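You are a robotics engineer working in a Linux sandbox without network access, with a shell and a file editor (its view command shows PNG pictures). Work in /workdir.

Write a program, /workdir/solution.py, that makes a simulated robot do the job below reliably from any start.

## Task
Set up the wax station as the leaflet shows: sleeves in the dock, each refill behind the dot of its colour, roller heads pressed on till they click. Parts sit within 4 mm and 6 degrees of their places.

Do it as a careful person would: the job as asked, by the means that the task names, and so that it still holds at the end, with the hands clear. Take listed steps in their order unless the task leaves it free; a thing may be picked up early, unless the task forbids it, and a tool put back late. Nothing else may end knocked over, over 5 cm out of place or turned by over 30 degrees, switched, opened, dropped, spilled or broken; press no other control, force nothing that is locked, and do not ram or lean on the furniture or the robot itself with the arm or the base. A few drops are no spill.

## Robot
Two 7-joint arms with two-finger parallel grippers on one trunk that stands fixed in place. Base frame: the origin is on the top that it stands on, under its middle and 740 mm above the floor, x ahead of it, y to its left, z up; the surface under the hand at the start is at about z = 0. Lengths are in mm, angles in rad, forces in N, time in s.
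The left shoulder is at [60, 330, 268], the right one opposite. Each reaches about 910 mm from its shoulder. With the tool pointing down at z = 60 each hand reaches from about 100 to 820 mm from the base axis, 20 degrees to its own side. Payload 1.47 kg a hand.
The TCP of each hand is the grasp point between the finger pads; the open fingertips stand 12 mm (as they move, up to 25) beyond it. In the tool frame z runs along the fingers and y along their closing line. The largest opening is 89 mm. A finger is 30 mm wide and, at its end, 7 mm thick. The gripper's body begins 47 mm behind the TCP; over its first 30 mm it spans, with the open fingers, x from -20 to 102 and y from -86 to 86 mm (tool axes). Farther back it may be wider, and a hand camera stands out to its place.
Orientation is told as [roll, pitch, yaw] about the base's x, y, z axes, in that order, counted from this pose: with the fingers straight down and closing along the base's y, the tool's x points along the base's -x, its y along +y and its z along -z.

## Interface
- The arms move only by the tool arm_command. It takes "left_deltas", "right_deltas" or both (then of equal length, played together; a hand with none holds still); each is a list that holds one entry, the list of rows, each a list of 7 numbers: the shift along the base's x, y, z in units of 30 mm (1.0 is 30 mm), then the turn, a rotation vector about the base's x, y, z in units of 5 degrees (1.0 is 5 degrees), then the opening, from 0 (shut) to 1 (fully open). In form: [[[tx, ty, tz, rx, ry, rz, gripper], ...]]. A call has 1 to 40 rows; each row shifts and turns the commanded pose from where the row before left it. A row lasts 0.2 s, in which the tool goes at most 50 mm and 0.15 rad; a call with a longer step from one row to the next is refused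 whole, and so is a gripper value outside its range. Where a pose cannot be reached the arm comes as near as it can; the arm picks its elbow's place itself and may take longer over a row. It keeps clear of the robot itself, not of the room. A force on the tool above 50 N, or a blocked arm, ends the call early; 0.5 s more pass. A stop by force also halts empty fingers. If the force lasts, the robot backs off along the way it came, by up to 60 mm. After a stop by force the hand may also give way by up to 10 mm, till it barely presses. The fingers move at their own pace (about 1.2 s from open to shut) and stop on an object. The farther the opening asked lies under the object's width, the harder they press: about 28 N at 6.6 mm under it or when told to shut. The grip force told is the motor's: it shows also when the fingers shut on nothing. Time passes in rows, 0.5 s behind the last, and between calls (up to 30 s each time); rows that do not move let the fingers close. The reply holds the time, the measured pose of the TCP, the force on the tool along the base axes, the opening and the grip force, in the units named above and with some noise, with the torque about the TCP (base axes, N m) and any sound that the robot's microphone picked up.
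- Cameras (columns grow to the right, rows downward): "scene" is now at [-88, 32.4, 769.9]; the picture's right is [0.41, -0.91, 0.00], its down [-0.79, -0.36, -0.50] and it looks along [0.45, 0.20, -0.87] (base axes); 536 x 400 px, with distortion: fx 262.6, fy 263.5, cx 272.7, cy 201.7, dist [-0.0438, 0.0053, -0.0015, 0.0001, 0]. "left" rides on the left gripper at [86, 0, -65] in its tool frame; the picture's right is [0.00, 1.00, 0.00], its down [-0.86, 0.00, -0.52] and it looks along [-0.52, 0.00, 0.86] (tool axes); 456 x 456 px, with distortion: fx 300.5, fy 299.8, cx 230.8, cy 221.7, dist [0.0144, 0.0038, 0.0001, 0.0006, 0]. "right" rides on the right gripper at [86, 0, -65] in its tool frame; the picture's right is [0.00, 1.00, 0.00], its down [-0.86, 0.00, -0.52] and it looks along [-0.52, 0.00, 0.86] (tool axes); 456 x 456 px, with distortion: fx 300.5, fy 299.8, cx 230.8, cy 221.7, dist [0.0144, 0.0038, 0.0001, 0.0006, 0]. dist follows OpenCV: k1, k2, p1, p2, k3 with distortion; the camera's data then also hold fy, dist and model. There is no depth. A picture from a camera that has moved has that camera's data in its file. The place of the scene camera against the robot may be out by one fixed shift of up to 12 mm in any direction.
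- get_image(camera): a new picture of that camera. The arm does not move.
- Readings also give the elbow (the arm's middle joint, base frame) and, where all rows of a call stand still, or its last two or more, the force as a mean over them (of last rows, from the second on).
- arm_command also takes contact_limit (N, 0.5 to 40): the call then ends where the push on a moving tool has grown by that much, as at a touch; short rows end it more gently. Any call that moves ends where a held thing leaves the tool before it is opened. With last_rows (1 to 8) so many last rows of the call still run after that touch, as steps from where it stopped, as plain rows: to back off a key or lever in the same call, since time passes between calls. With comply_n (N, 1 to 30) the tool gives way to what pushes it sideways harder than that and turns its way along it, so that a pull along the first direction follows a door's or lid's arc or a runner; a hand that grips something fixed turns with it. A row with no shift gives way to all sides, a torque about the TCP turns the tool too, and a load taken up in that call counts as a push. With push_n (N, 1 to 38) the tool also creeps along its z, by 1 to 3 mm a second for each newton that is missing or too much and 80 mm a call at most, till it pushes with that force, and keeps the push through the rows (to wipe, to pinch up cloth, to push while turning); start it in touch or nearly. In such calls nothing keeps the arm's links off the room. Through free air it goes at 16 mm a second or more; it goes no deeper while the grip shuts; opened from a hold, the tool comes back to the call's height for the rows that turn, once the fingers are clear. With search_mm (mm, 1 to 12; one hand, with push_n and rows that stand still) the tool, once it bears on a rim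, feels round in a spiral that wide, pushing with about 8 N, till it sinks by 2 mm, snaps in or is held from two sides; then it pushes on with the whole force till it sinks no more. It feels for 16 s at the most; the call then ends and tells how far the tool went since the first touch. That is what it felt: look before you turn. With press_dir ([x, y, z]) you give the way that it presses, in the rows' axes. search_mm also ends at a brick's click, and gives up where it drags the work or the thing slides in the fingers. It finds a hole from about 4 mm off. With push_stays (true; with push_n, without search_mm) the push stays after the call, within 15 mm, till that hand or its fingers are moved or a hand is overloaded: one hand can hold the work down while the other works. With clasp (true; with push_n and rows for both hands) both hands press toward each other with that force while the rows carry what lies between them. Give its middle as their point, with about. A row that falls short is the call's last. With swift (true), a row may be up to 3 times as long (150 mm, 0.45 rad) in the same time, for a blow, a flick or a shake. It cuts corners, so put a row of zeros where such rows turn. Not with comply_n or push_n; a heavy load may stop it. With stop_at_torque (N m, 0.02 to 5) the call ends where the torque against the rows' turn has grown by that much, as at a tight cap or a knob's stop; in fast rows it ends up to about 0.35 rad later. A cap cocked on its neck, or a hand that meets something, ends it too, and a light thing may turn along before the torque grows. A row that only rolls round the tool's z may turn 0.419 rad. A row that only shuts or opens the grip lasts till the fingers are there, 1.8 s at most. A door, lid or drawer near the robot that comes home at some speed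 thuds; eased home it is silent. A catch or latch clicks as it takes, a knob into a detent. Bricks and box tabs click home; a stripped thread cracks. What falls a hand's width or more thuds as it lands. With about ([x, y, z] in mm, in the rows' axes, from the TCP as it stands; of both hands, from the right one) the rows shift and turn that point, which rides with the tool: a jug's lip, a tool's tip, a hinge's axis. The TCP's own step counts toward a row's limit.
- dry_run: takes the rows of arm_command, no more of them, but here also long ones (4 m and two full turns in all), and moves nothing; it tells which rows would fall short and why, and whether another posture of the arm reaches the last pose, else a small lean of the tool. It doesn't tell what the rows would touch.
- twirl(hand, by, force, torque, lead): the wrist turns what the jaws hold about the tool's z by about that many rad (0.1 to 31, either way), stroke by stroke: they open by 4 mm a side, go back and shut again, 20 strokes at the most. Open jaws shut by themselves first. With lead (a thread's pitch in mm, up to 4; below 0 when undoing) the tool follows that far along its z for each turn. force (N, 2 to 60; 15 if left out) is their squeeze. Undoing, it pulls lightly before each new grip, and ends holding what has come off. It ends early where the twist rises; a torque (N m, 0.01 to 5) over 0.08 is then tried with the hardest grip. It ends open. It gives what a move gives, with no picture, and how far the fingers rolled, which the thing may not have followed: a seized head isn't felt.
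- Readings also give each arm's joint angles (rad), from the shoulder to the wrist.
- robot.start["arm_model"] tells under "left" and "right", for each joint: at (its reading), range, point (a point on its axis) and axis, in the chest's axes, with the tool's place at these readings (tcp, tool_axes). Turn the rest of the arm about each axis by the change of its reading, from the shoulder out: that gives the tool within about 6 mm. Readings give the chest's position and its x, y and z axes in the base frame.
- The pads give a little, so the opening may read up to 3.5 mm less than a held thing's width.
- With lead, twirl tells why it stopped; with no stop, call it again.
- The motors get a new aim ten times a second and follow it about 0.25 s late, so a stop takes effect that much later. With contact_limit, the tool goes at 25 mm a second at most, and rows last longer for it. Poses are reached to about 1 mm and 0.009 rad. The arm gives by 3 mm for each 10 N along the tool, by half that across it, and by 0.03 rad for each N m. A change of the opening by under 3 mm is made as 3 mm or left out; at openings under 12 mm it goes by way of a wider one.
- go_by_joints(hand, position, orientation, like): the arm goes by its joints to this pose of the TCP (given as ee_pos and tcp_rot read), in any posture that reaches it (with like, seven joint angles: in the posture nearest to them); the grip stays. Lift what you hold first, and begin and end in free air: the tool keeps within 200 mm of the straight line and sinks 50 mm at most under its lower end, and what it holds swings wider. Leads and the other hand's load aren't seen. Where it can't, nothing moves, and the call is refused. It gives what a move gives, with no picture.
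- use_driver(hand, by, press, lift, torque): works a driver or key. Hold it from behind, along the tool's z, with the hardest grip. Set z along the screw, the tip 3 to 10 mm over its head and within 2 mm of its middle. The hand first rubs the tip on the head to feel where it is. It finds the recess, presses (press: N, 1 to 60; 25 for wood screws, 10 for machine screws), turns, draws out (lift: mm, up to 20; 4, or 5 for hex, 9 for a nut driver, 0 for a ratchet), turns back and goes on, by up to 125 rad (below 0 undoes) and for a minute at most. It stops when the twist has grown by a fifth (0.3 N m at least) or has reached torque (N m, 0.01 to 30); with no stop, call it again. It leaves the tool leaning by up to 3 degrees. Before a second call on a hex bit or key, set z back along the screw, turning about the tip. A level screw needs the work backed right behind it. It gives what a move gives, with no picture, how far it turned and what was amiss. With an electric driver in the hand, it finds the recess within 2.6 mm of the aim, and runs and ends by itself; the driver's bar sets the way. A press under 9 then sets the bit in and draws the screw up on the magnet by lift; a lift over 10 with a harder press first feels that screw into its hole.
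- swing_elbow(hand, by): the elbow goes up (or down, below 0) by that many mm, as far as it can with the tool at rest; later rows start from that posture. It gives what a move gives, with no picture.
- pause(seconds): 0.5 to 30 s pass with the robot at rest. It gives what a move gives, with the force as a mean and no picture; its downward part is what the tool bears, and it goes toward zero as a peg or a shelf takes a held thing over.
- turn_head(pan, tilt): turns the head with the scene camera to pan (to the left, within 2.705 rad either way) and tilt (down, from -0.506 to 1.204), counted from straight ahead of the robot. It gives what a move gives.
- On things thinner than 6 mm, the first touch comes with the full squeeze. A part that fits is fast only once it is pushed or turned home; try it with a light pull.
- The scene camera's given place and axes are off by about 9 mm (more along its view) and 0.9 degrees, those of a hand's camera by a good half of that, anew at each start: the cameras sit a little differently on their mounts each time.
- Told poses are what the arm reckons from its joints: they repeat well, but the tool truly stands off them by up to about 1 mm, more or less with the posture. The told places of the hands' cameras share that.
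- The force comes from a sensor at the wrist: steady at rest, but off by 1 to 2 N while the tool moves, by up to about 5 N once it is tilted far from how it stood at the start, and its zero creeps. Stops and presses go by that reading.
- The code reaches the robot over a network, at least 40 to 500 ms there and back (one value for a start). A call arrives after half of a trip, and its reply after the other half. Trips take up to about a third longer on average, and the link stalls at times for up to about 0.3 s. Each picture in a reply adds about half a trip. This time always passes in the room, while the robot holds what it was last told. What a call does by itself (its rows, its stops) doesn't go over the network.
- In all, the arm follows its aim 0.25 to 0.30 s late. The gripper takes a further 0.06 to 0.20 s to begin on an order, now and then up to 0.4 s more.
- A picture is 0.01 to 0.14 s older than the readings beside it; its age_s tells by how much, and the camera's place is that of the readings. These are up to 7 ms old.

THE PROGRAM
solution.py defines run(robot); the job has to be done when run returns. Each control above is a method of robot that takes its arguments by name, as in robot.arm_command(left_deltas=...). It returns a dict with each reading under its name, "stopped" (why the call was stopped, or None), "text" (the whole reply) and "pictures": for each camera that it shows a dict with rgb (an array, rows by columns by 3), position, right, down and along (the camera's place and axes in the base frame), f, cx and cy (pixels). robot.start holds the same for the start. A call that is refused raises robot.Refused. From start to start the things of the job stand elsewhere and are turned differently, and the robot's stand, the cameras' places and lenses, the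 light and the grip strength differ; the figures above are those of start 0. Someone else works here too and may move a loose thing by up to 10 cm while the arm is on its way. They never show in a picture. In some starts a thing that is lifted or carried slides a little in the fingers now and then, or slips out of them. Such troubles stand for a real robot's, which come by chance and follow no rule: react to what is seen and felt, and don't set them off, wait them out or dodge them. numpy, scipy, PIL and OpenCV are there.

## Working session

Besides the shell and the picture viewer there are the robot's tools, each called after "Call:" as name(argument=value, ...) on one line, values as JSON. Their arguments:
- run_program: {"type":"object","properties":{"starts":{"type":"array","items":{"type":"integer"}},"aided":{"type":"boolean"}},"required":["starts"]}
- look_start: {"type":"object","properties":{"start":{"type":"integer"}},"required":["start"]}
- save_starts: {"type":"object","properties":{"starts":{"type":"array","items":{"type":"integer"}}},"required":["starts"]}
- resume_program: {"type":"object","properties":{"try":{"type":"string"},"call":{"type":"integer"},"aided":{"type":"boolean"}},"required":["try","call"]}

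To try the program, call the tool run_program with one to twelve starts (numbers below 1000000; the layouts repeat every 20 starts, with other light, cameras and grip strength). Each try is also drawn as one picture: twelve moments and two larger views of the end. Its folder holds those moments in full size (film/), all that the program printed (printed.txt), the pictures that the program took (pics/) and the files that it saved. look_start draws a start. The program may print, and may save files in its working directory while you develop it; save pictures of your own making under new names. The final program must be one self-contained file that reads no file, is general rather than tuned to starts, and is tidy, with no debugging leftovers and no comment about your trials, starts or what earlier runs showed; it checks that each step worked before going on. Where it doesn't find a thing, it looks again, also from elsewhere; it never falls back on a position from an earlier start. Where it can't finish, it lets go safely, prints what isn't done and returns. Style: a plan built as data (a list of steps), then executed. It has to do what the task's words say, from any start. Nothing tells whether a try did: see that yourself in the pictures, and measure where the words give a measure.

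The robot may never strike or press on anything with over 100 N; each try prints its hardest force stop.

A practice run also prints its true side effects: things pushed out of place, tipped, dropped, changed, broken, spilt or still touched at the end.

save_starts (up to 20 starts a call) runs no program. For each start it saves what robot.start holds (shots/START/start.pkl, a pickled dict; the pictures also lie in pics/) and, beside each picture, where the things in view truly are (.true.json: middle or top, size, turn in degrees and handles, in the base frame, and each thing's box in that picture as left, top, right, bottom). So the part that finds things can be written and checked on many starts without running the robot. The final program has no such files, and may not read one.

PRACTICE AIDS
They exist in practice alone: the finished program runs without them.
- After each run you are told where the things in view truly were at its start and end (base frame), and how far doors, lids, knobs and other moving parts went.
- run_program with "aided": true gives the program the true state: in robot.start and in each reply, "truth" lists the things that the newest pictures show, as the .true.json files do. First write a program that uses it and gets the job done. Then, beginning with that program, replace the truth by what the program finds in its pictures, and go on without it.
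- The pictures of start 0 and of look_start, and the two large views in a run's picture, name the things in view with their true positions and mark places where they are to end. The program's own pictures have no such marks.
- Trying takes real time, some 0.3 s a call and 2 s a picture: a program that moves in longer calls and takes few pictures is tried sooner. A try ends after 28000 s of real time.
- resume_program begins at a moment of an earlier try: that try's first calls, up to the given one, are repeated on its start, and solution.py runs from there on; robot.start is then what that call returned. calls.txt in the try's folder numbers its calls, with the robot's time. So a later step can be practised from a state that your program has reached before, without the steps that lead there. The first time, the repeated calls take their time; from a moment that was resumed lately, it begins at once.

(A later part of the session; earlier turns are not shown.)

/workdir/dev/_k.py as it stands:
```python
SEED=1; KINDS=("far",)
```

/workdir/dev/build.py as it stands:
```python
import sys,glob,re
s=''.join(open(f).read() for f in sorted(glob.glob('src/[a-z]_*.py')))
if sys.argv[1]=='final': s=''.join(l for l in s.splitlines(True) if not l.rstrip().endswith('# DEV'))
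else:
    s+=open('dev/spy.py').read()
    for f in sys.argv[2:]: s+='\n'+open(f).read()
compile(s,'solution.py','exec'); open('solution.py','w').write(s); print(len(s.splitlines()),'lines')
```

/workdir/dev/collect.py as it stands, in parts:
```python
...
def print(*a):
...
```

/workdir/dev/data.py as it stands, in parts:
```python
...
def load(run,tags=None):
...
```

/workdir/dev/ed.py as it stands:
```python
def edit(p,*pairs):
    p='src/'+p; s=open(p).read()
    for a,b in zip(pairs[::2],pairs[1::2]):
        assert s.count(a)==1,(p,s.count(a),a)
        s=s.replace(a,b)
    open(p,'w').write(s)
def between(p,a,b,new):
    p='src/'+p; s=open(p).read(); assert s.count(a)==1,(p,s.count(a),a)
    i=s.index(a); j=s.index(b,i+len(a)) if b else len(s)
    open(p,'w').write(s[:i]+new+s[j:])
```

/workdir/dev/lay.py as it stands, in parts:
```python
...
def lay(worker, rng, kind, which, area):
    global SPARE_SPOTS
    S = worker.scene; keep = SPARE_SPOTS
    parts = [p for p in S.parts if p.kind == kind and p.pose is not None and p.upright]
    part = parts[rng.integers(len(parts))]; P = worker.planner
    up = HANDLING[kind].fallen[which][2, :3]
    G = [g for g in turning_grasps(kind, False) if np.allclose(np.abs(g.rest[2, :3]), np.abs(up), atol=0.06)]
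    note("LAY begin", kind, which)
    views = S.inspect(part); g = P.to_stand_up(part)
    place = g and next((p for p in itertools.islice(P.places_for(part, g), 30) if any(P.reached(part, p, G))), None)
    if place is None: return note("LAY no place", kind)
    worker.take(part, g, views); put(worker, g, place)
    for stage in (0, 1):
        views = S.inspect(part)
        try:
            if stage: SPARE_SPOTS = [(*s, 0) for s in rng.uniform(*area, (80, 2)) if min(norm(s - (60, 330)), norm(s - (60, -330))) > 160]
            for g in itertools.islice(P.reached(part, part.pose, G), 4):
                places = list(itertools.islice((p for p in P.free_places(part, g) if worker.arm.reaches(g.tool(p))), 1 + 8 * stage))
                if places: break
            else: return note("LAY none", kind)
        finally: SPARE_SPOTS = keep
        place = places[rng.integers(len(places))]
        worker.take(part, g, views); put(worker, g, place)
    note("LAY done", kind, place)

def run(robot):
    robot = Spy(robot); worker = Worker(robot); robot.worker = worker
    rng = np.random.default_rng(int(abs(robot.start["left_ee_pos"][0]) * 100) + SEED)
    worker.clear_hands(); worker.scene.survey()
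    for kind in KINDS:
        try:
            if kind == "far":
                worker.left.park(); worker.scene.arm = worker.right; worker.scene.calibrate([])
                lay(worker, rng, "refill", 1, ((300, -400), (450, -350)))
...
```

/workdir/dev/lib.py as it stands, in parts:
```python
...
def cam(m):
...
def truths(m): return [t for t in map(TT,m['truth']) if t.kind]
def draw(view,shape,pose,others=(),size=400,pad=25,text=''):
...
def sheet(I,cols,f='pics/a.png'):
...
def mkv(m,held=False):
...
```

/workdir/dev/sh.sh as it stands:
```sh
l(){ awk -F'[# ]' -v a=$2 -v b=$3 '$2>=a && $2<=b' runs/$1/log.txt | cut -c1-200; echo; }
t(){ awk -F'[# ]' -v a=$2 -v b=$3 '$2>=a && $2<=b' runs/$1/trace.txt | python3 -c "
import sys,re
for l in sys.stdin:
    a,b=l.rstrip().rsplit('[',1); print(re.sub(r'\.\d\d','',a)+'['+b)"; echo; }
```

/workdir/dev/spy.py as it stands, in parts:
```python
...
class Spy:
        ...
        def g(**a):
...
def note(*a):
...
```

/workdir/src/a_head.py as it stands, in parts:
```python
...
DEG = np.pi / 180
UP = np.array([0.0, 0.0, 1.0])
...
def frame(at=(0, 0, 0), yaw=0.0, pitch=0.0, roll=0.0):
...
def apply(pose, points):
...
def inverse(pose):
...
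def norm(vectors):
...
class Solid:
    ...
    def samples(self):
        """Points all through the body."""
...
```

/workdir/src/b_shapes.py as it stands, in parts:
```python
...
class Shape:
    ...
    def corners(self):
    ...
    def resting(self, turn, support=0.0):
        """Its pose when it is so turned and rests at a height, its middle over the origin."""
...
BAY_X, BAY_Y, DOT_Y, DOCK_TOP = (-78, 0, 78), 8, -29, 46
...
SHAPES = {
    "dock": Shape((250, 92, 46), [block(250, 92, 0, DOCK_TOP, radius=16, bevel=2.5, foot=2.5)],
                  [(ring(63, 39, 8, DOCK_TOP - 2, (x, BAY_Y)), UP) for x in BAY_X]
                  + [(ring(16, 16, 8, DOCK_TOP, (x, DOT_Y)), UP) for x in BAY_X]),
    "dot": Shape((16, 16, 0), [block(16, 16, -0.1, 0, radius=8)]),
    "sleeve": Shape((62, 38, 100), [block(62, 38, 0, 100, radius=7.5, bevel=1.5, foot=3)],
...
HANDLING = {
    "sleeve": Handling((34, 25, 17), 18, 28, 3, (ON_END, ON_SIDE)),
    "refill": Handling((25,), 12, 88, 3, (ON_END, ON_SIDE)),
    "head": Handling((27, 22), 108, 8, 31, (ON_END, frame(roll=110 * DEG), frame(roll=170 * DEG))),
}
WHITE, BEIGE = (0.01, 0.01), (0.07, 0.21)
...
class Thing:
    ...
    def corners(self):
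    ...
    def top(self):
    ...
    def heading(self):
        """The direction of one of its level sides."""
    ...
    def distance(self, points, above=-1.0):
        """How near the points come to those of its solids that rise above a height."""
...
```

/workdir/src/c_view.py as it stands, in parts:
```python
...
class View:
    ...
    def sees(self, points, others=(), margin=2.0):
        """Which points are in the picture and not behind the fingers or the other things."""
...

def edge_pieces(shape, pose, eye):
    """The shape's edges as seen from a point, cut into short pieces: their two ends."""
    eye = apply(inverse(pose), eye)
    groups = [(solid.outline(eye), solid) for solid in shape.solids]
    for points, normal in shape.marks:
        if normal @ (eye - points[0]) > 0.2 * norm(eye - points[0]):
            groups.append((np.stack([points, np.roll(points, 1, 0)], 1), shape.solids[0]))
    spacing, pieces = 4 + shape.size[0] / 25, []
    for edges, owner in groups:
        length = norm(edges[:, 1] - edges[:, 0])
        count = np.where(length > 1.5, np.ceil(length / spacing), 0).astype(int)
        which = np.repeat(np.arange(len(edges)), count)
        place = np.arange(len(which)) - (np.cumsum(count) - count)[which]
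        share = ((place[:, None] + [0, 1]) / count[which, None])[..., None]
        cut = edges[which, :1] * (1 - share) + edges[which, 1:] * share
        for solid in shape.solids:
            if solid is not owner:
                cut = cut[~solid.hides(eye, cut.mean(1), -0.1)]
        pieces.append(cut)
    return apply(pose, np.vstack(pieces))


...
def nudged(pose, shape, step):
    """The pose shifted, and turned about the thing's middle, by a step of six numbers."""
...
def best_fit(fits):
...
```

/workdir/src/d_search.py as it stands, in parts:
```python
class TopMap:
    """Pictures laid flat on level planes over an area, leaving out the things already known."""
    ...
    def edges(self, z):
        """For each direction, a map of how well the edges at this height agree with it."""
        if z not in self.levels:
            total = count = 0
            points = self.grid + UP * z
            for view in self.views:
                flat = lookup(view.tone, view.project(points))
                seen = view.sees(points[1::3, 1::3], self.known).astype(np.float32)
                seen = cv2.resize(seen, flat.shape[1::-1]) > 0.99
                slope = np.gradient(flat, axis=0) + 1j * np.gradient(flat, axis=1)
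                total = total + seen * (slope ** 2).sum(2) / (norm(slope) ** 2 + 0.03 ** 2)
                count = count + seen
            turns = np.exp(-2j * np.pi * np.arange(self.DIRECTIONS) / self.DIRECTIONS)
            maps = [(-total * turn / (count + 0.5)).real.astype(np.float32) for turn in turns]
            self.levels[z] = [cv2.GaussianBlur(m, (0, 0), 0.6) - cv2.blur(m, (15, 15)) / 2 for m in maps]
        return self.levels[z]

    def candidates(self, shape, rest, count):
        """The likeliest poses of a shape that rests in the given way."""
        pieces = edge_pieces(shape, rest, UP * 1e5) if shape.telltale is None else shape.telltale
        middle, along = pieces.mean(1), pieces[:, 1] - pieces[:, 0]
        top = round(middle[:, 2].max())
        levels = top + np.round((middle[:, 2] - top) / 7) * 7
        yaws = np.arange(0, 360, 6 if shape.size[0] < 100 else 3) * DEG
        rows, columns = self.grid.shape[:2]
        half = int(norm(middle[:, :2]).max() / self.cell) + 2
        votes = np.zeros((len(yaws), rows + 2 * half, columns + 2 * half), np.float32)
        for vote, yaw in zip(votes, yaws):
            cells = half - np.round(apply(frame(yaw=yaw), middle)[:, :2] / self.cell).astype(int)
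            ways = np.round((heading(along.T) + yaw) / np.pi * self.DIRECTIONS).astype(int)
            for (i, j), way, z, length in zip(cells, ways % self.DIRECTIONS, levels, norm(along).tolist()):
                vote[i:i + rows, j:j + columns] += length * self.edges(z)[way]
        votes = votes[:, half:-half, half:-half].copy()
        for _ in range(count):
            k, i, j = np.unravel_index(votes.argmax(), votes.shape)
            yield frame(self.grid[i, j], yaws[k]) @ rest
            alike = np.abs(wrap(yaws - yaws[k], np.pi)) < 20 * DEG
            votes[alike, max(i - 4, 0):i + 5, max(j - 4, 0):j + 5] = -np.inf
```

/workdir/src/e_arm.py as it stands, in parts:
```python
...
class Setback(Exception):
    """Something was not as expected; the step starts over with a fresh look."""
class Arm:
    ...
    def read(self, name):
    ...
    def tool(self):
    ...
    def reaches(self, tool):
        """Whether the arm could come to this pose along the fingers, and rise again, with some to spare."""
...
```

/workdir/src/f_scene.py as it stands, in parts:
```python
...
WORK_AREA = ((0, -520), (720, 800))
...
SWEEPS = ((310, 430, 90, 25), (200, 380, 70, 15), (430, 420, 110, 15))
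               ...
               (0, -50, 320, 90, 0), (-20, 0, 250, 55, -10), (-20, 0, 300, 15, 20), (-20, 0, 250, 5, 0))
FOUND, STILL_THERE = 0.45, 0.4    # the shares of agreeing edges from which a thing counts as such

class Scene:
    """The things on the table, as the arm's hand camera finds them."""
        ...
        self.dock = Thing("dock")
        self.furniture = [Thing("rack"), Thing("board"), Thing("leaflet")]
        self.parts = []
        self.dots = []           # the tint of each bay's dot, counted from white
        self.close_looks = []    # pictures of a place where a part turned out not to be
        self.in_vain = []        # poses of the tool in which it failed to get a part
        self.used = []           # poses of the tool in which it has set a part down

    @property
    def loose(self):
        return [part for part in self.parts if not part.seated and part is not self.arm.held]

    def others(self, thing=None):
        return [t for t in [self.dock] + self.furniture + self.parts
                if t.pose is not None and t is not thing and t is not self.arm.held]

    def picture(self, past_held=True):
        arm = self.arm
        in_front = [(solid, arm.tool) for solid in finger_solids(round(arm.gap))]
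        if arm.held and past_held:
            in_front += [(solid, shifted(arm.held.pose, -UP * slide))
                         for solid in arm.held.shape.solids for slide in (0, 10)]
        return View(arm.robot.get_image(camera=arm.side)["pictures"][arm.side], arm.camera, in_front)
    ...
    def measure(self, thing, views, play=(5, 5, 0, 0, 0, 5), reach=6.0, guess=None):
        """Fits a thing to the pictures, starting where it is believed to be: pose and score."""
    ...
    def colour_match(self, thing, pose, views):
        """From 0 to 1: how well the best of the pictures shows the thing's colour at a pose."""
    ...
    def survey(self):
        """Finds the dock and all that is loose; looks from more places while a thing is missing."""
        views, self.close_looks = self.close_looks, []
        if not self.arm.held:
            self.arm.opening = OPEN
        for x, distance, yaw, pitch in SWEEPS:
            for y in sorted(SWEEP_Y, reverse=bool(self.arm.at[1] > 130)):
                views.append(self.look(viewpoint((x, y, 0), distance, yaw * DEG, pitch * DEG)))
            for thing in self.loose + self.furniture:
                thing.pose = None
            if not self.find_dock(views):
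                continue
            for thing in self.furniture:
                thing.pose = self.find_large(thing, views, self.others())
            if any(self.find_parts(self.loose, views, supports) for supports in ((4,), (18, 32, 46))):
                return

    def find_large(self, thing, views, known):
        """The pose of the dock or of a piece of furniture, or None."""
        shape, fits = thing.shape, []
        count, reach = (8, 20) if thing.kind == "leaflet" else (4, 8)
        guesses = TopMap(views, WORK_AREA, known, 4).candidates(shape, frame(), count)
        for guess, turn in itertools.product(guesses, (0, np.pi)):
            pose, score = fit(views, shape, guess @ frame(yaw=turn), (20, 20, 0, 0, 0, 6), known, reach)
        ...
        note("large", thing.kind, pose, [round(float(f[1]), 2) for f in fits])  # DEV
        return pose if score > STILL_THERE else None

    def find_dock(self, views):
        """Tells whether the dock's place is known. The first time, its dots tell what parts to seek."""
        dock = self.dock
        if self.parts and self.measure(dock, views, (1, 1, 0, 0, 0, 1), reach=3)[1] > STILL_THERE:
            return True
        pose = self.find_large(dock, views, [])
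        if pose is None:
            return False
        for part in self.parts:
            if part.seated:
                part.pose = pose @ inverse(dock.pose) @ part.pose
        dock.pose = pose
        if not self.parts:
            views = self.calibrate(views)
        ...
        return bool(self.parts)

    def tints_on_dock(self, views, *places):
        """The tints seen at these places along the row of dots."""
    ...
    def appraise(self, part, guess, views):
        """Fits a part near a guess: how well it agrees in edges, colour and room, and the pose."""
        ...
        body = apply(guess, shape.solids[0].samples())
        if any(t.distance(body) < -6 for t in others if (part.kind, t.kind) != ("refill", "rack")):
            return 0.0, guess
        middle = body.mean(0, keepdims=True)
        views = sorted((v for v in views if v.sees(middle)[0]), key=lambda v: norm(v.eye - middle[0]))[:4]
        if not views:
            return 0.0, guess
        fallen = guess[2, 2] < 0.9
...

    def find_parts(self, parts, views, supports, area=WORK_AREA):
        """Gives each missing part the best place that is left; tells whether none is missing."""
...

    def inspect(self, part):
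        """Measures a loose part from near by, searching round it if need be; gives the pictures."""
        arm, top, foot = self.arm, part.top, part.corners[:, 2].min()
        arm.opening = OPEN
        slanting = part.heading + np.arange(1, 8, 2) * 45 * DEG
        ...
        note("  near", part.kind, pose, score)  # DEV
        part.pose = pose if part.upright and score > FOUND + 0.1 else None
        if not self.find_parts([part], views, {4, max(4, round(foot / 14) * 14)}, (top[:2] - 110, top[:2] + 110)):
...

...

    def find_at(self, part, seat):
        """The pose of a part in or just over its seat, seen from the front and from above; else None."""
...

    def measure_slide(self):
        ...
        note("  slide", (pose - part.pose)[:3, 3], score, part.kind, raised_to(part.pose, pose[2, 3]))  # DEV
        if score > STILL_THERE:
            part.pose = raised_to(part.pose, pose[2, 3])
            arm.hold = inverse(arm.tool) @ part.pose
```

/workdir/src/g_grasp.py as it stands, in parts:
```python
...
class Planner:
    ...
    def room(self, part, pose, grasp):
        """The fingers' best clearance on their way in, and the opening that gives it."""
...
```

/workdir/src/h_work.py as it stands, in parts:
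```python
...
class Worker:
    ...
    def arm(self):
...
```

```bash
cd /workdir && cat > /tmp/e.py <<'E'
exec(open('dev/ed.py').read())
between('f_scene.py','        scores = [self.appraise(part, part.pose, [view])[0]','        score, pose = self.appraise(part, part.pose, views)',
'''        scores = [self.measure(part, [view])[1] for view in views]
        note("  singly", np.array(scores))  # DEV
        if max(scores) > FOUND + 0.2:    # then a picture that shows nothing of it has something in the way
            views = [view for view, score in zip(views, scores) if score > STILL_THERE / 2]
''')
E
python3 /tmp/e.py && python3 dev/build.py dev && python3 -c "import solution; print('ok')"; grep -h "large leaflet" runs/029_*/log.txt | python3 -c "
import sys,re
for l in sys.stdin:
    s=eval(l[l.rindex('['):]); 
    if max(s)<0.72: print(l[:l.rindex('[')],sorted(s)[::-2][:4])"; grep -c . /dev/null; grep -l . runs/029_*/log.txt | while read f; do echo $f $(grep -m1 "large leaflet" $f | cut -c1-60); done
```

```text
1469 lines
ok
#78 large leaflet <569.0 239.1 0.0 y-91.1 t0>  [0.68, 0.68, 0.62, 0.55]
#189 large leaflet <569.3 238.9 0.0 y88.9 t0>  [0.71, 0.71, 0.6, 0.51]
#199 large leaflet <568.2 239.0 0.0 y88.9 t0>  [0.47, 0.47, 0.36, 0.35]
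#396 large leaflet <590.4 165.2 0.0 y88.0 t0>  [0.69, 0.68, 0.48, 0.44]
#416 large leaflet <589.7 165.1 0.0 y88.0 t0>  [0.5, 0.43, 0.33, 0.33]
#460 large leaflet <589.9 165.0 0.0 y88.0 t0>  [0.71, 0.71, 0.52, 0.44]
#480 large leaflet <590.0 165.3 0.0 y-92.0 t0>  [0.6, 0.6, 0.35, 0.32]
#28 large leaflet <503.2 135.7 0.0 y93.0 t0>  [0.69, 0.69, 0.59, 0.53]
#129 large leaflet <573.3 219.9 0.0 y87.0 t0>  [0.71, 0.57, 0.56, 0.54]
#205 large leaflet <573.4 219.8 0.0 y-92.9 t0>  [0.69, 0.69, 0.54, 0.52]
0
runs/029_start112/log.txt #28 large leaflet <569.1 239.0 0.0 y-91.1 t0> [0.23, 0.24, 0
runs/029_start113/log.txt #28 large leaflet <589.8 165.0 0.0 y-92.0 t0> [0.24, 0.27, 0
runs/029_start114/log.txt #28 large leaflet <561.9 278.1 0.0 y80.3 t0> [0.78, 0.78, 0.
runs/029_start115/log.txt #28 large leaflet <576.5 197.0 0.0 y-88.7 t0> [0.21, 0.22, 0
runs/029_start116/log.txt #28 large leaflet <524.9 182.9 0.0 y-89.8 t0> [0.34, 0.34, 0
runs/029_start117/log.txt #28 large leaflet <479.4 155.1 0.0 y85.7 t0> [0.33, 0.33, 0.
runs/029_start118/log.txt #28 large leaflet <503.2 135.7 0.0 y93.0 t0> [0.32, 0.31, 0.
runs/029_start119/log.txt #28 large leaflet <528.6 101.7 0.0 y-94.0 t0> [0.74, 0.73, 0
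runs/029_start120/log.txt #28 large leaflet <573.7 219.6 0.0 y-93.0 t0> [0.72, 0.72, 0
runs/029_start121/log.txt #28 large leaflet <590.2 74.7 -0.0 y-91.1 t0> [0.21, 0.21, 0
runs/029_start122/log.txt #28 large leaflet <584.6 128.5 0.0 y-91.7 t0> [0.85, 0.85, 0
runs/029_start123/log.txt #28 large leaflet <559.9 187.8 0.0 y-90.9 t0> [0.22, 0.21, 0
```

```bash
cd /workdir && cat > /tmp/e.py <<'E'
exec(open('dev/ed.py').read())
edit('f_scene.py','''            for thing in self.loose + self.furniture:
                thing.pose = None
''','''            for part in self.loose:
                part.pose = None
''','''                thing.pose = self.find_large(thing, views, self.others())
''','''                self.find_large(thing, views, self.others(thing))
''','''        """The pose of the dock or of a piece of furniture, or None."""''','''        """Looks all over for the dock or a piece of furniture; tells whether it was found."""''',
'''        return pose if score > STILL_THERE else None

    def find_dock''','''        if score > STILL_THERE:
            thing.pose = pose
        return score > STILL_THERE

    def find_dock''',
'''        dock = self.dock
        if self.parts and''','''        dock, before = self.dock, self.dock.pose
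        if self.parts and''',
'''        pose = self.find_large(dock, views, [])
        if pose is None:
            return False
        for part in self.parts:
            if part.seated:
                part.pose = pose @ inverse(dock.pose) @ part.pose
        dock.pose = pose
''','''        if not self.find_large(dock, views, []):
            return False
        for part in self.parts:
            if part.seated:
                part.pose = dock.pose @ inverse(before) @ part.pose
''')
E
python3 /tmp/e.py && python3 dev/build.py dev && python3 -c "import solution; print('ok')"; . dev/sh.sh;  l 029_start112 160 215 | cut -c1-150
```

```text
1469 lines
ok
#161   hover refill <360.1 -162.9 8.6 y90.0 t0>(err 0.1 -0.9 0.6 y-0.0) 0.78
#161   grasp refill <360.1 -162.9 8.4 y90.0 t0>(err 0.1 -0.9 0.4 y-0.0) 23 39 0.10 [-0.00 0.00 115.44]
#165   gripped refill 22.90 -0.03 0.50
#167     ! ['heard: thud', 'stopped in row 7 (left hand): the held thing left the tool; the commanded pose is now the measured one'] [361.50 -31.20 29
#167 SETBACK refill in bay 2 it slipped out of the fingers
#179 large rack <320.7 -90.3 0.0 y-90.0 t0> [0.71, 0.51, 0.3, 0.28, 0.23, 0.22, 0.24, 0.22]
#179 large board <321.8 470.2 0.0 y-90.1 t0> [0.91, 0.91, 0.62, 0.63, 0.57, 0.57, 0.56, 0.56]
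#179 large leaflet <569.1 238.9 0.0 y-91.1 t0> [0.25, 0.24, 0.74, 0.74, 0.18, 0.17, 0.74, 0.73, 0.22, 0.18, 0.63, 0.63, 0.16, 0.16, 0.55, 0.56]
#179 found head <280.9 -90.1 5.0 y-89.6 t0>(err 0.9 -0.1 -1.0 y0.4) 0.69
#179 found head <280.7 -10.3 3.2 y90.2 t0>(err 0.7 -0.3 -2.8 y0.2) 0.61
#179 found refill <360.9 -18.9 7.7 y90.0 t0>(err 0.9 -0.9 -0.3 y-0.0) 0.59
#179 found head <280.8 -171.0 4.2 y90.5 t0>(err 0.8 -1.0 -1.8 y0.5) 0.58
#189 large rack <320.7 -90.2 0.0 y-90.0 t0> [0.67, 0.48, 0.29, 0.21, 0.28, 0.24, 0.15, 0.17]
#189 large board <321.9 470.5 0.0 y-90.0 t0> [0.85, 0.85, 0.6, 0.6, 0.56, 0.56, 0.56, 0.56]
#189 large leaflet <569.3 238.9 0.0 y88.9 t0> [0.18, 0.17, 0.71, 0.7, 0.18, 0.17, 0.71, 0.71, 0.2, 0.2, 0.59, 0.6, 0.19, 0.19, 0.51, 0.51]
#189 found head <280.7 -90.3 3.8 y90.5 t0>(err 0.7 -0.3 -2.2 y0.5) 0.63
#189 found head <281.0 -10.1 3.9 y90.2 t0>(err 1.0 -0.1 -2.1 y0.2) 0.61
#189 found refill <361.2 -19.1 7.4 y89.1 t0>(err 1.2 -1.1 -0.6 y-0.9) 0.60
#189 found head <280.7 -170.7 4.3 y-89.6 t0>(err 0.7 -0.7 -1.7 y0.4) 0.53
#199 large rack <320.8 -90.4 0.0 y-90.0 t0> [0.67, 0.49, 0.22, 0.21, 0.25, 0.21, 0.27, 0.37]
#199 large board <321.8 470.4 0.0 y89.9 t0> [0.84, 0.84, 0.6, 0.61, 0.57, 0.57, 0.57, 0.57]
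#199 large leaflet <568.2 239.0 0.0 y88.9 t0> [0.47, 0.47, 0.13, 0.14, 0.47, 0.47, 0.14, 0.14, 0.15, 0.15, 0.36, 0.35, 0.35, 0.34, 0.13, 0.16]
#199 found refill <360.7 -19.3 9.3 y89.4 t0>(err 0.7 -1.3 1.3 y-0.6) 0.68
#199 found head <280.7 -90.3 3.8 y-89.5 t0>(err 0.7 -0.3 -2.2 y0.5) 0.62
#199 found head <280.7 -9.9 4.9 y-89.8 t0>(err 0.7 0.1 -1.1 y0.2) 0.57
#199 found head <280.8 -170.7 4.3 y90.4 t0>(err 0.8 -0.7 -1.7 y0.4) 0.53
#199 found refill <413.6 -75.9 11.9 y24.9 t90>(err 0.9 -0.6 -3.1 y0.9) 0.45
#199 STEP refill in bay 2
#207   near refill <413.3 -75.9 13.6 y24.3 t90>(err 0.2 -0.8 -1.4 y0.3) 0.46
#207 found refill <413.3 -75.9 13.6 y24.3 t90>(err 0.2 -0.8 -1.4 y0.3) 0.46
#207   lean refill <413.4 -75.7 14.0 y24.1 t90>(err 0.1 -0.6 -1.1 y0.1) 90.05 0.15
#211   STANDUP left refill <413.4 -75.7 14.0 y24.1 t90>(err 0.1 -0.6 -1.1 y0.1) 49 [114.12 -0.05 8.22]
#213   hover refill <413.6 -75.8 15.0 y24.0 t90>(err 0.2 -0.8 -0.0 y0.0) 0.73
#213   grasp refill <413.5 -75.7 14.6 y24.0 t90>(err 0.1 -0.7 -0.6 y0.0) 49 65 1.41 [-76.56 -0.00 18.27]
```

```bash
cd /workdir && cat > /tmp/e.py <<'E'
exec(open('dev/ed.py').read())
edit('f_scene.py','''            if any(self.find_parts(self.loose, views, supports) for supports in ((4,), (18, 32, 46))):
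''','''            if self.find_parts(self.loose, views, WORK_AREA):
''')
between('f_scene.py','    def find_parts(self','    def inspect(','''    def find_parts(self, missing, views, area, offers=()):
        """Seeks parts on the table, then on top of things, then leaning; tells whether all were found.
        An offer is a score, a pose and a part of the sort that may be there."""
        top_map = TopMap(views, area, [t for t in self.others() if t.kind not in ("rack", "board")], 2)
        for supports in ((4,), (18, 32, 46)):
            offers = [*offers, *((*self.appraise(part, guess, views), part)
                                 for part, guess in top_map.guesses(missing, supports))]
            offers = self.assign(missing, offers, views, FOUND + 0.1)
        leaning = [(*self.appraise(part, self.with_lean(part, guess, views), views), part)
                   for _, guess, part in offers[-8:]]
        self.assign(missing, offers + leaning, views, FOUND)
        return not missing

    def assign(self, missing, offers, views, least):
        """Gives the missing parts the best places on offer, if they score enough, and takes them off
        the list. Gives the offers that are left, the best last."""
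        while offers := sorted((o for o in offers if any(p.sort == o[2].sort for p in missing)), key=lambda o: o[0]):
            before, guess, like = offers[-1]
            part = next(part for part in missing if part.sort == like.sort)
            score, pose = self.appraise(part, guess, views)    # anew, as the place may be taken by now
            if score < before - 0.05:
                offers[-1] = score, pose, part
            elif score > least:
                part.pose = pose
                missing.remove(part)
                note("found", part.kind, pose, score)  # DEV
            else:
                break
        return offers

''')
between('f_scene.py','        part.pose = pose if part.upright and score','    def find_at(','''        if not part.upright or score < FOUND + 0.1:
            part.pose = None
            if not self.find_parts([part], views, (top[:2] - 110, top[:2] + 110), [(score, pose, part)]):
                self.close_looks = views
                raise Setback(f"the {part.kind} is not where it was seen")
            pose = part.pose
        part.pose = self.with_lean(part, pose, views)
        return views

    def with_lean(self, part, pose, views):
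        """The pose, or a leaning one near it if that agrees clearly better with the pictures."""
        there = replace(part, pose=pose)
        pivot, views = frame(there.top, there.heading), nearest(views, there.middle)
        guesses = [pivot @ frame(**{axis: tilt * DEG}) @ inverse(pivot) @ pose
                   for axis in ("pitch", "roll") for tilt in range(-30, 31, 6)]
        leaning, score = best_fit(self.measure(part, views, (6, 6, 4, 5, 5, 5), guess=guess)
                                  for guess in guesses)
        note("  lean", part.kind, leaning, score, score - self.measure(part, views, guess=pose)[1])  # DEV
        return leaning if score > self.measure(part, views, guess=pose)[1] + 0.06 else pose

''')
edit('f_scene.py','''        arm, top, foot = self.arm, part.top, part.corners[:, 2].min()
''','''        arm, top = self.arm, part.top
''','''        middle = body.mean(0, keepdims=True)
        views = sorted((v for v in views if v.sees(middle)[0]), key=lambda v: norm(v.eye - middle[0]))[:4]
''','''        views = nearest(views, apply(guess, UP * shape.size[2] / 2))
''','for _, guess, part in offers[-8:]]','for score, guess, part in offers[-8:] if score > 0]')
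edit('c_view.py','''def edge_pieces(''','''def nearest(views, point):
    """The four pictures that show a point from nearest by."""
    return sorted((v for v in views if v.sees(point[None])[0]), key=lambda v: norm(v.eye - point))[:4]


def edge_pieces(''')
edit('b_shapes.py','''    @property
    def middle(self):''','''    @property
    def sort(self):
        """Parts of one sort can stand in for each other."""
        return self.kind, self.tint

    @property
    def middle(self):''')
s=open('src/d_search.py').read()
s+='''
    def guesses(self, parts, supports):
        """Likely poses for each sort among the parts, standing or fallen, at each of these heights."""
        rests = [(kind, turn) for kind in HANDLING for turn in (frame(), *HANDLING[kind].fallen)]
        for (kind, turn), support in itertools.product(rests, supports):
            wanted, shape = [part for part in parts if part.kind == kind], SHAPES[kind]
            flips = (0,) if turn[2, 2] > 0.9 else (0, np.pi)
            count = (6 + 2 * len(wanted)) // len(flips)
            poses = self.candidates(shape, shape.resting(turn, support), count) if wanted else ()
            sorts = {part.sort: part for part in wanted}.values()
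            for pose, part, flip in itertools.product(poses, sorts, flips):
                yield part, nudged(pose, shape, np.r_[0, 0, 0, UP * flip])
'''
open('src/d_search.py','w').write(s)
E
cp -r src /tmp/src_before_lean; python3 /tmp/e.py
python3 - <<'E'
s=open('/workdir/dev/lay.py').read()
s=s.replace('''        place = places[rng.integers(len(places))]
''','''        place = places[rng.integers(len(places))]
        if stage and globals().get("LEAN"):
            rack, board = S.furniture[:2]; H = part.shape.size[2]
            for _ in range(300):
                base, edge, z, out = ((S.dock, -46, 46, -1), (S.dock, -46, 46, -1), (rack, 60, 30, 1), (S.dock, 46, 46, 1))[rng.integers(4)]
                a = base.heading + out * np.pi / 2 + rng.uniform(-0.5, 0.5); d = np.array([np.cos(a), np.sin(a), 0])
                at = apply(base.pose, (rng.uniform(-100, 100), edge, z)) + d * (H / 2 - rng.uniform(10, 17))
                p = frame(at, a - heading(g.rest[:, 2]) + np.pi * rng.integers(2)) @ g.rest
                body = apply(p, part.shape.solids[0].samples())
                if all(t.distance(body) > 3 for t in S.others(part) if t is not base) and P.room(part, p, g)[0] >= 6 and worker.arm.reaches(g.tool(p)):
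                    place = p; break
''')
open('/workdir/dev/lay.py','w').write(s)
E
echo 'SEED=2; LEAN=1; KINDS=("sleeve","refill")' > dev/_k.py; python3 dev/build.py dev dev/_k.py dev/lay.py
cat > dev/t19.py <<'E'
# offline replay of surveys: t19.py RUN first last
exec(open('dev/lib.py').read()); exec(open('dev/spy.py').read())
def scene_at(run,call):
    M=[m for m in load(run) if m['cam']=='left']
    class A: held=None; camera=cam(np.array(M[20]['mount']))
    S=Scene(A()); S.dock.pose=[t for m in M if m['n']<=call for t in truths(m) if t.kind=='dock'][-1].pose
    V={m['n']:mkv(m) for m in M}
    for v in V.values(): v.camera=A.camera
    V0=list(V.values())[:13]
    A.camera.white=np.median(S.tints_on_dock(V0,-39,39),0)
    for x in BAY_X:
        seen=S.tints_on_dock(V0,x)-A.camera.white; d=tuple(np.median(seen[norm(seen)>=np.median(norm(seen))],0))
        for kind,z in (('sleeve',18),('refill',30),('head',138)):
            p=Thing(kind,d if kind=='refill' else WHITE); S.parts.append(p)
            c=apply(S.dock.pose,(x,BAY_Y,z)); T=[t.pose for m in M if m['n']<=call for t in truths(m) if t.kind==kind and norm(t.pose[:3,3]-c)<4]
            if T: p.pose=T[-1]; p.seated=True
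    return S,V,M
if __name__=='__main__' and len(sys.argv)==4:
    run='runs/'+sys.argv[1]; a,b=map(int,sys.argv[2:4]); S,V,M=scene_at(run,a); V=[v for n,v in V.items() if a<n<=b]
    for t in S.furniture: S.find_large(t,V,S.others(t))
    t0=time.time(); print(S.find_parts(S.loose,V,WORK_AREA),time.time()-t0)
E
python3 dev/t19.py 029_start112 167 179 | cut -c1-150;  python3 dev/t19.py 029_start112 0 28 | cut -c1-150
```

```text
1557 lines
large rack <320.7 -90.3 0.0 y-90.0 t0> [0.74, 0.52, 0.34, 0.26, 0.36, 0.23, 0.3, 0.27]
large board <321.8 470.2 0.0 y-90.1 t0> [0.96, 0.96, 0.63, 0.64, 0.63, 0.63, 0.63, 0.63]
large leaflet <569.1 238.9 0.0 y-91.1 t0> [0.28, 0.31, 0.78, 0.76, 0.26, 0.28, 0.79, 0.78, 0.3, 0.26, 0.76, 0.76, 0.25, 0.26, 0.73, 0.73]
found head <280.9 -90.1 5.0 y-89.6 t0> 0.68
found head <280.7 -10.3 3.2 y90.2 t0> 0.61
found refill <360.9 -18.9 7.7 y90.0 t0> 0.59
found head <280.8 -171.0 4.2 y90.5 t0> 0.58
  lean refill <401.1 -72.0 61.9 y26.3 t104> 0.37 0.08
  lean refill <410.9 -68.6 12.8 y23.7 t89> 0.39 0.06
  lean refill <410.2 -61.2 6.1 y24.1 t90> 0.44 0.10
  lean refill <465.6 -179.3 -1.2 y-155.5 t84> 0.43 0.07
  lean refill <411.8 -67.7 8.3 y25.1 t93> 0.46 0.09
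  lean refill <413.5 -77.4 18.6 y25.2 t93> 0.49 0.11
  lean refill <461.5 -171.8 1.7 y-154.9 t85> 0.49 0.09
  lean refill <415.4 -77.2 8.4 y25.1 t90> 0.54 0.07
False 27.1791729927063Traceback (most recent call last):
  File "/workdir/dev/t19.py", line 19, in <module>
    run='runs/'+sys.argv[1]; a,b=map(int,sys.argv[2:4]); S,V,M=scene_at(run,a); V=[v for n,v in V.items() if a<n<=b]
                                                               ~~~~~~~~^^^^^^^
  File "/workdir/dev/t19.py", line 6, in scene_at
    S=Scene(A()); S.dock.pose=[t for m in M if m['n']<=call for t in truths(m) if t.kind=='dock'][-1].pose
                              ~~~~~~~~~~~~~~~~~~~~~~~~~~~~~~~~~~~~~~~~~~~~~~~~~~~~~~~~~~~~~~~~~~~^^^^
IndexError: list index out of range
```

```bash
cd /workdir && sed -i "s/for m in M if m\['n'\]<=call for t in truths(m) if t.kind=='dock'/for m in M if m['n']<=max(call,28) for t in truths(m) if t.kind=='dock'/" dev/t19.py && cat > dev/t20.py <<'E'
exec(open('dev/t19.py').read())
S,V,M=scene_at('runs/029_start112',167); V1=[v for n,v in V.items() if 167<n<=179]; V2=[v for n,v in V.items() if 199<n<=207]
for t in S.furniture: S.find_large(t,V1,S.others(t))
p=S.parts[4]; S.parts[7].pose=frame((360,-18,8),-90*DEG)
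true=frame((413.5,-75.7,14.6),24*DEG,0,0)
I=[]
for sg in (1,-1):
  for r in (8,-8):
    g=frame((413.5,-75.7,14.6),24*DEG)@frame(pitch=r*DEG)@frame(roll=90*DEG*sg); print(sg,r,S.appraise(p,g,V2)[0])
    if S.appraise(p,g,V2)[0]>.5: true=g
print([t for t in M[-1]['truth'] if 0],apply(true,(0,0,58)))
for v in nearest(V1,apply(true,(0,0,58)))+V2:
    print(S.appraise(p,true,[v])[0],S.measure(p,[v],guess=true)[1],S.colour_match(p,true,[v])); I.append(draw(v,p.shape,true,S.others(p),size=300))
print(S.appraise(p,true,V1)[0],S.appraise(p,true,V2)[0])
sheet(I,4)
E
python3 dev/t20.py | tail -15
```

```text
large rack <320.7 -90.3 0.0 y-90.0 t0> [0.74, 0.52, 0.34, 0.26, 0.36, 0.23, 0.3, 0.27]
large board <321.8 470.2 0.0 y-90.1 t0> [0.96, 0.96, 0.63, 0.64, 0.63, 0.63, 0.63, 0.63]
large leaflet <569.1 238.9 0.0 y-91.1 t0> [0.28, 0.31, 0.78, 0.76, 0.26, 0.28, 0.79, 0.78, 0.3, 0.26, 0.76, 0.76, 0.25, 0.26, 0.73, 0.73]
1 8 0.5847862651182578
1 -8 0.42328209662877847
-1 8 0.0
-1 -8 0.0
[] [ 437.09 -128.69   14.6 ]
0.5169683842176784 0.5487217203858317 0.999999425604391
0.475299467206898 0.44174061131416387 0.9978753317449036
0.578694074974673 0.6260101995398524 0.9990349704633565
0.6059114126446654 0.6634541924029121 0.9999594363698109
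0.6100195944183019 0.660845984551263 0.9878929649391284
0.6418819119448385 0.7105777903160317 0.985779368806492
0.4626891753309069 0.5847862651182578
```

View /workdir/pics/a.png

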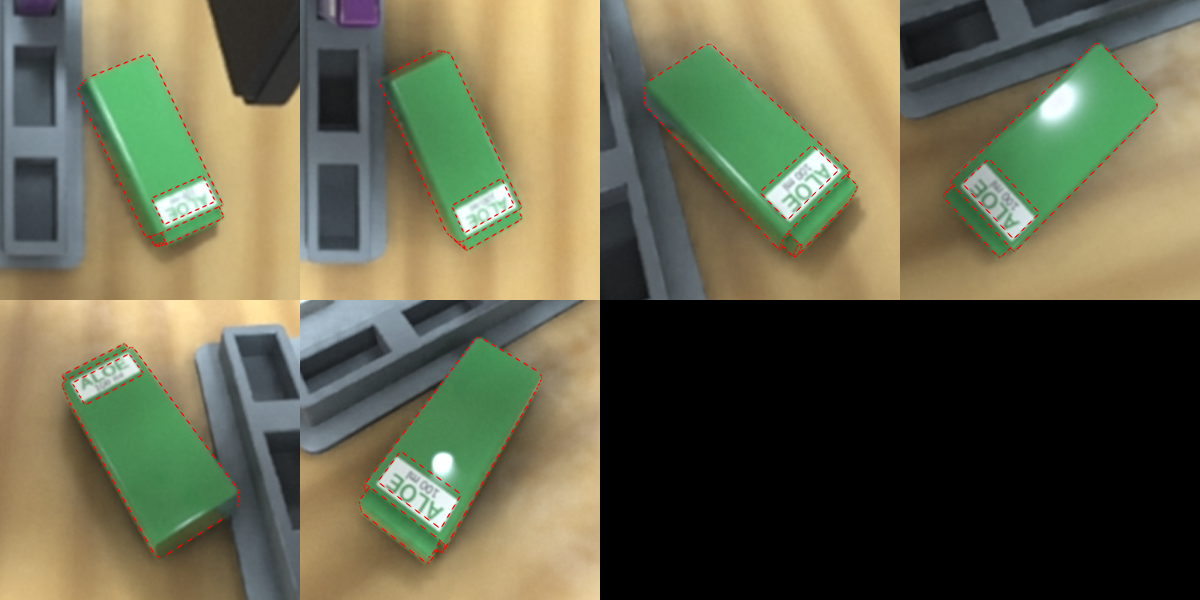

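```bash
cd /workdir && cat > dev/t21.py <<'E'
exec(open('dev/t19.py').read())
note=lambda *a:None
for run in sorted(glob.glob('runs/029_*'))[int(sys.argv[1])::2]:
    S,V,M=scene_at(run,0); V1=list(V.values())[:5]
    for t in S.furniture: S.find_large(t,V1,S.others(t))
    ok=S.find_parts(S.loose,V1,WORK_AREA)
    extra=[Thing(p.kind,p.tint) for p in (S.parts[0],S.parts[1],S.parts[4],S.parts[7],S.parts[2])]
    tm=TopMap(V1,WORK_AREA,[t for t in S.others() if t.kind not in ("rack", "board")], 2)
    O=[(*S.appraise(p,g,V1),p) for p,g in tm.guesses(extra,(4,18,32,46))]; out=[]
    for p in extra:
        o=sorted((o for o in O if o[2] is p),key=lambda o:o[0])[-3:]
        out.append('%s %.2f %.2f'%(p.kind,o[-1][0],max([0]+[S.appraise(p,S.with_lean(p,g,V1),V1)[0] for s,g,_ in o if s>0.05])))
    print(run,ok,out,flush=True)
E
(timeout 560 python3 dev/t21.py 0 > /tmp/a.txt 2>&1 & timeout 560 python3 dev/t21.py 1 > /tmp/b.txt 2>&1; wait); cat /tmp/a.txt /tmp/b.txt
```

```text
runs/029_start112 True ['sleeve 0.54 0.54', 'refill 0.10 0.11', 'refill 0.00 0.00', 'refill 0.00 0.00', 'head 0.54 0.00']
runs/029_start114 True ['sleeve 0.41 0.52', 'refill 0.08 0.08', 'refill 0.00 0.00', 'refill 0.00 0.00', 'head 0.60 0.00']
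runs/029_start116 True ['sleeve 0.43 0.48', 'refill 0.11 0.11', 'refill 0.00 0.00', 'refill 0.00 0.00', 'head 0.50 0.47']
runs/029_start118 True ['sleeve 0.33 0.41', 'refill 0.08 0.08', 'refill 0.00 0.00', 'refill 0.00 0.00', 'head 0.56 0.63']
runs/029_start113 True ['sleeve 0.50 0.60', 'refill 0.07 0.09', 'refill 0.00 0.00', 'refill 0.00 0.00', 'head 0.72 0.00']bash:  7613 Killed                     timeout 560 python3 dev/t21.py 1 > /tmp/b.txt 2>&1
```

```bash
cd /workdir && free -m | head -2; cat > /tmp/e.py <<'E'
exec(open('dev/ed.py').read())
edit('d_search.py','''            turns = np.exp(-2j * np.pi * np.arange(self.DIRECTIONS) / self.DIRECTIONS)
            maps = [(-total * turn / (count + 0.5)).real.astype(np.float32) for turn in turns]
            self.levels[z] = [cv2.GaussianBlur(m, (0, 0), 0.6) - cv2.blur(m, (15, 15)) / 2 for m in maps]
        return self.levels[z]
''','''            maps = [np.float32(-part / (count + 0.5)) for part in (total.real, total.imag)]
            self.levels[z] = [cv2.GaussianBlur(m, (0, 0), 0.6) - cv2.blur(m, (15, 15)) / 2 for m in maps]
        real, imaginary = self.levels[z]
        turns = np.linspace(0, 2 * np.pi, self.DIRECTIONS, endpoint=False, dtype=np.float32)
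        return [real * np.cos(turn) + imaginary * np.sin(turn) for turn in turns]
''','''        yaws = np.arange(0, 360''','''        edges = {z: self.edges(z) for z in set(levels)}
        yaws = np.arange(0, 360''','length * self.edges(z)[way]','length * edges[z][way]')
E
python3 /tmp/e.py
cat > dev/t21.py <<'E'
exec(open('dev/t19.py').read())
note=lambda *a:None; I=[]
for run in sorted(glob.glob('runs/029_*'))[int(sys.argv[1])::2][:4]:
    S,V,M=scene_at(run,0); V1=list(V.values())[:5]; del V,M
    for t in S.furniture: S.find_large(t,V1,S.others(t))
    ok=S.find_parts(S.loose,V1,WORK_AREA)
    extra=[Thing(p.kind,p.tint) for p in (S.parts[0],S.parts[2])]
    tm=TopMap(V1,WORK_AREA,[t for t in S.others() if t.kind not in ("rack", "board")], 2)
    O=[(*S.appraise(p,g,V1),p) for p,g in tm.guesses(extra,(4,18,32,46))]; out=[]
    for p in extra:
        for s,g,_ in sorted((o for o in O if o[2] is p),key=lambda o:o[0])[-3:]:
            vs=nearest(V1,apply(g,UP*p.shape.size[2]/2)) or nearest(V1,g[:3,3]); 
            if vs: I.append(draw(vs[0],p.shape,g,S.others(),size=200,text='%.2f n%d %d %d %d'%(s,len(vs),*g[:3,3])))
sheet(I,6,'pics/a%s.png'%sys.argv[1])
E
(timeout 560 python3 dev/t21.py 0 > /tmp/a.txt 2>&1 & timeout 560 python3 dev/t21.py 1 > /tmp/b.txt 2>&1; wait); cat /tmp/a.txt /tmp/b.txt
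```

```text
               total        used        free      shared  buff/cache   available
Mem:            3984         318        3704          13         172        3666
```

View /workdir/pics/a0.png

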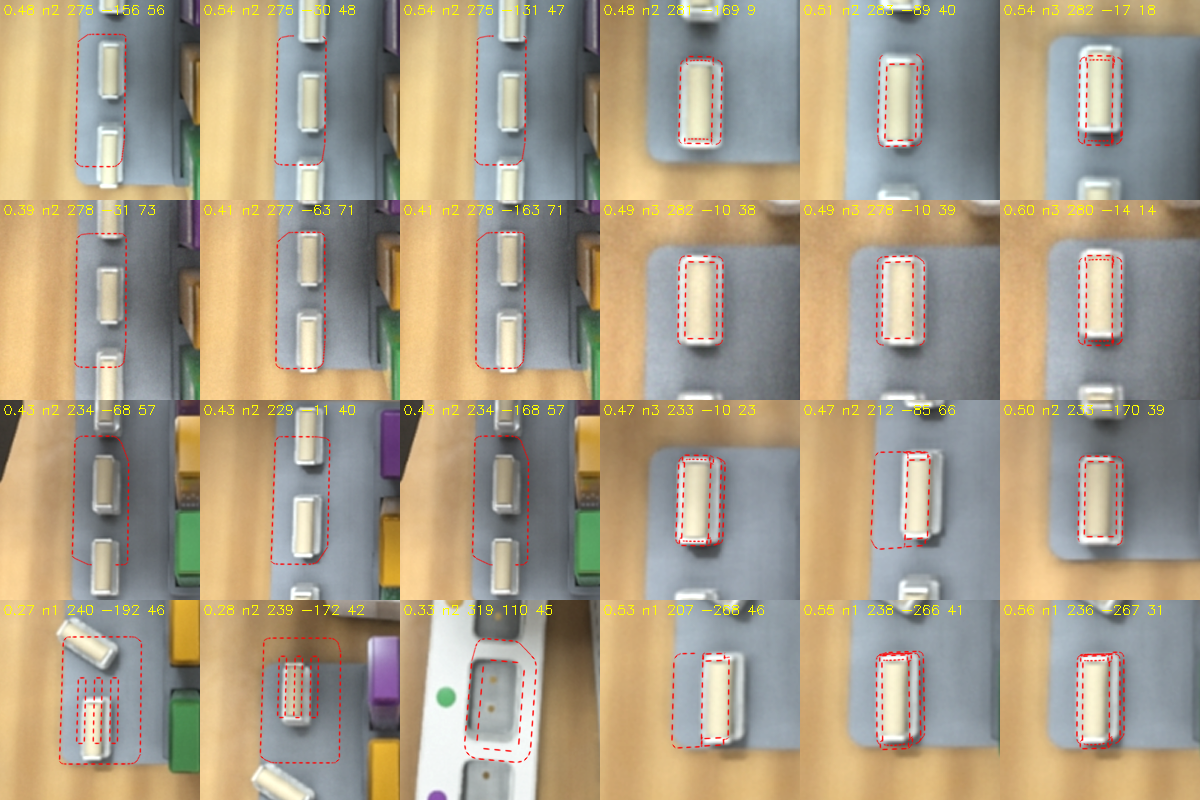

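```bash
cd /workdir && cat > /tmp/e.py <<'E'
exec(open('dev/ed.py').read())
edit('f_scene.py',
'''FOUND, STILL_THERE = 0.45, 0.4    # the shares of agreeing edges from which a thing counts as such''',
'''SURE, FOUND, STILL_THERE = 0.6, 0.45, 0.4    # shares of a thing's edges that agree with the pictures''',
'''        for x, distance, yaw, pitch in SWEEPS:
''','''        for (x, distance, yaw, pitch), least in zip(SWEEPS, (SURE, SURE, FOUND)):
''','self.find_parts(self.loose, views, WORK_AREA):','self.find_parts(self.loose, views, WORK_AREA, least):',
'def find_parts(self, missing, views, area, offers=()):','def find_parts(self, missing, views, area, least, offers=()):',
'''        top_map = TopMap(views, area, [t for t in self.others() if t.kind not in ("rack", "board")], 2)
        for supports in ((4,), (18, 32, 46)):
''','''        for supports, enough in (((4,), FOUND + 0.05), ((18, 32, 46), SURE)):
            top_map = TopMap(views, area, [t for t in self.others() if t.kind not in ("rack", "board")], 2)
''','offers, views, FOUND + 0.1)','offers, views, enough)','offers + leaning, views, FOUND)','offers + leaning, views, least)',
'''            elif score > least:
''','''            elif score > least - 0.1 * (part.kind == "refill"):    # its colour makes up for faint edges
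''',
'''        if any(t.distance(body) < -6 for t in others if (part.kind, t.kind) != ("refill", "rack")):
            return 0.0, guess
        views = nearest(views, apply(guess, UP * shape.size[2] / 2))
        if not views:
            return 0.0, guess
''','''        middle = replace(part, pose=guess).middle
        views = nearest(views, middle)
        if (not views or any(norm((t.middle - middle)[:2]) < 21 for t in others if t in self.loose)
                or any(t.distance(body) < -6 for t in others if (part.kind, t.kind) != ("refill", "rack"))):
            return 0.0, guess
''','''if max(scores) > FOUND + 0.2:''','''if max(scores) > SURE:''',
'''            if not self.find_parts([part], views, (top[:2] - 110, top[:2] + 110), [(score, pose, part)]):
''','''            half_turn = np.r_[0, 0, 0, np.pi * pose[:3, np.abs(pose[2, :3]).argmax()]]
            offers = [(*self.appraise(part, guess, views), part)
                      for guess in (pose, nudged(pose, part.shape, half_turn))]
            if not self.find_parts([part], views, (top[:2] - 110, top[:2] + 110), FOUND, offers):
''')
E
python3 /tmp/e.py; sed -i 's/WORK_AREA),time/WORK_AREA,SURE),time/' dev/t19.py; python3 dev/t19.py 029_start112 167 179 | cut -c1-150;  python3 dev/t19.py 029_start112 0 28 | cut -c1-150; python3 dev/build.py dev dev/_k.py dev/lay.py
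```

```text
large rack <320.7 -90.3 0.0 y-90.0 t0> [0.74, 0.52, 0.34, 0.26, 0.36, 0.23, 0.3, 0.27]
large board <321.8 470.2 0.0 y-90.1 t0> [0.96, 0.96, 0.63, 0.64, 0.63, 0.63, 0.63, 0.63]
large leaflet <569.1 238.9 0.0 y-91.1 t0> [0.28, 0.31, 0.78, 0.76, 0.26, 0.28, 0.79, 0.78, 0.3, 0.26, 0.76, 0.76, 0.25, 0.26, 0.73, 0.73]
found head <280.9 -90.1 5.0 y-89.6 t0> 0.68
found head <280.7 -10.3 3.2 y90.2 t0> 0.61
found refill <360.9 -18.9 7.7 y90.0 t0> 0.59
found head <280.8 -171.0 4.2 y90.5 t0> 0.58
found refill <416.6 -76.9 6.8 y24.7 t90> 0.44
True 13.223752975463867
large rack <320.7 -90.4 0.0 y-90.2 t0> [0.63, 0.44, 0.46, 0.33, 0.34, 0.3, 0.26, 0.6]
large board <321.6 470.0 0.0 y-90.1 t0> [0.81, 0.81, 0.55, 0.56, 0.55, 0.54, 0.75, 0.75]
large leaflet <569.3 238.8 0.0 y-91.1 t0> [0.81, 0.81, 0.25, 0.3, 0.81, 0.81, 0.25, 0.24, 0.3, 0.29, 0.79, 0.79, 0.29, 0.24, 0.78, 0.77]
found sleeve <328.6 396.7 6.0 y42.1 t0> 0.70
found head <280.9 -90.2 5.6 y90.5 t0> 0.66
found refill <360.7 -90.6 8.9 y90.8 t0> 0.66
found sleeve <322.0 558.3 6.2 y-89.8 t0> 0.69
found head <280.7 -171.2 3.8 y-90.4 t0> 0.65
found head <280.9 -10.3 2.8 y90.0 t0> 0.62
found refill <361.1 -162.3 7.6 y90.1 t0> 0.62
found refill <361.1 -18.3 7.9 y90.2 t0> 0.59
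found sleeve <332.6 475.4 5.6 y175.5 t0> 0.77
True 26.802123308181763
1562 lines
```

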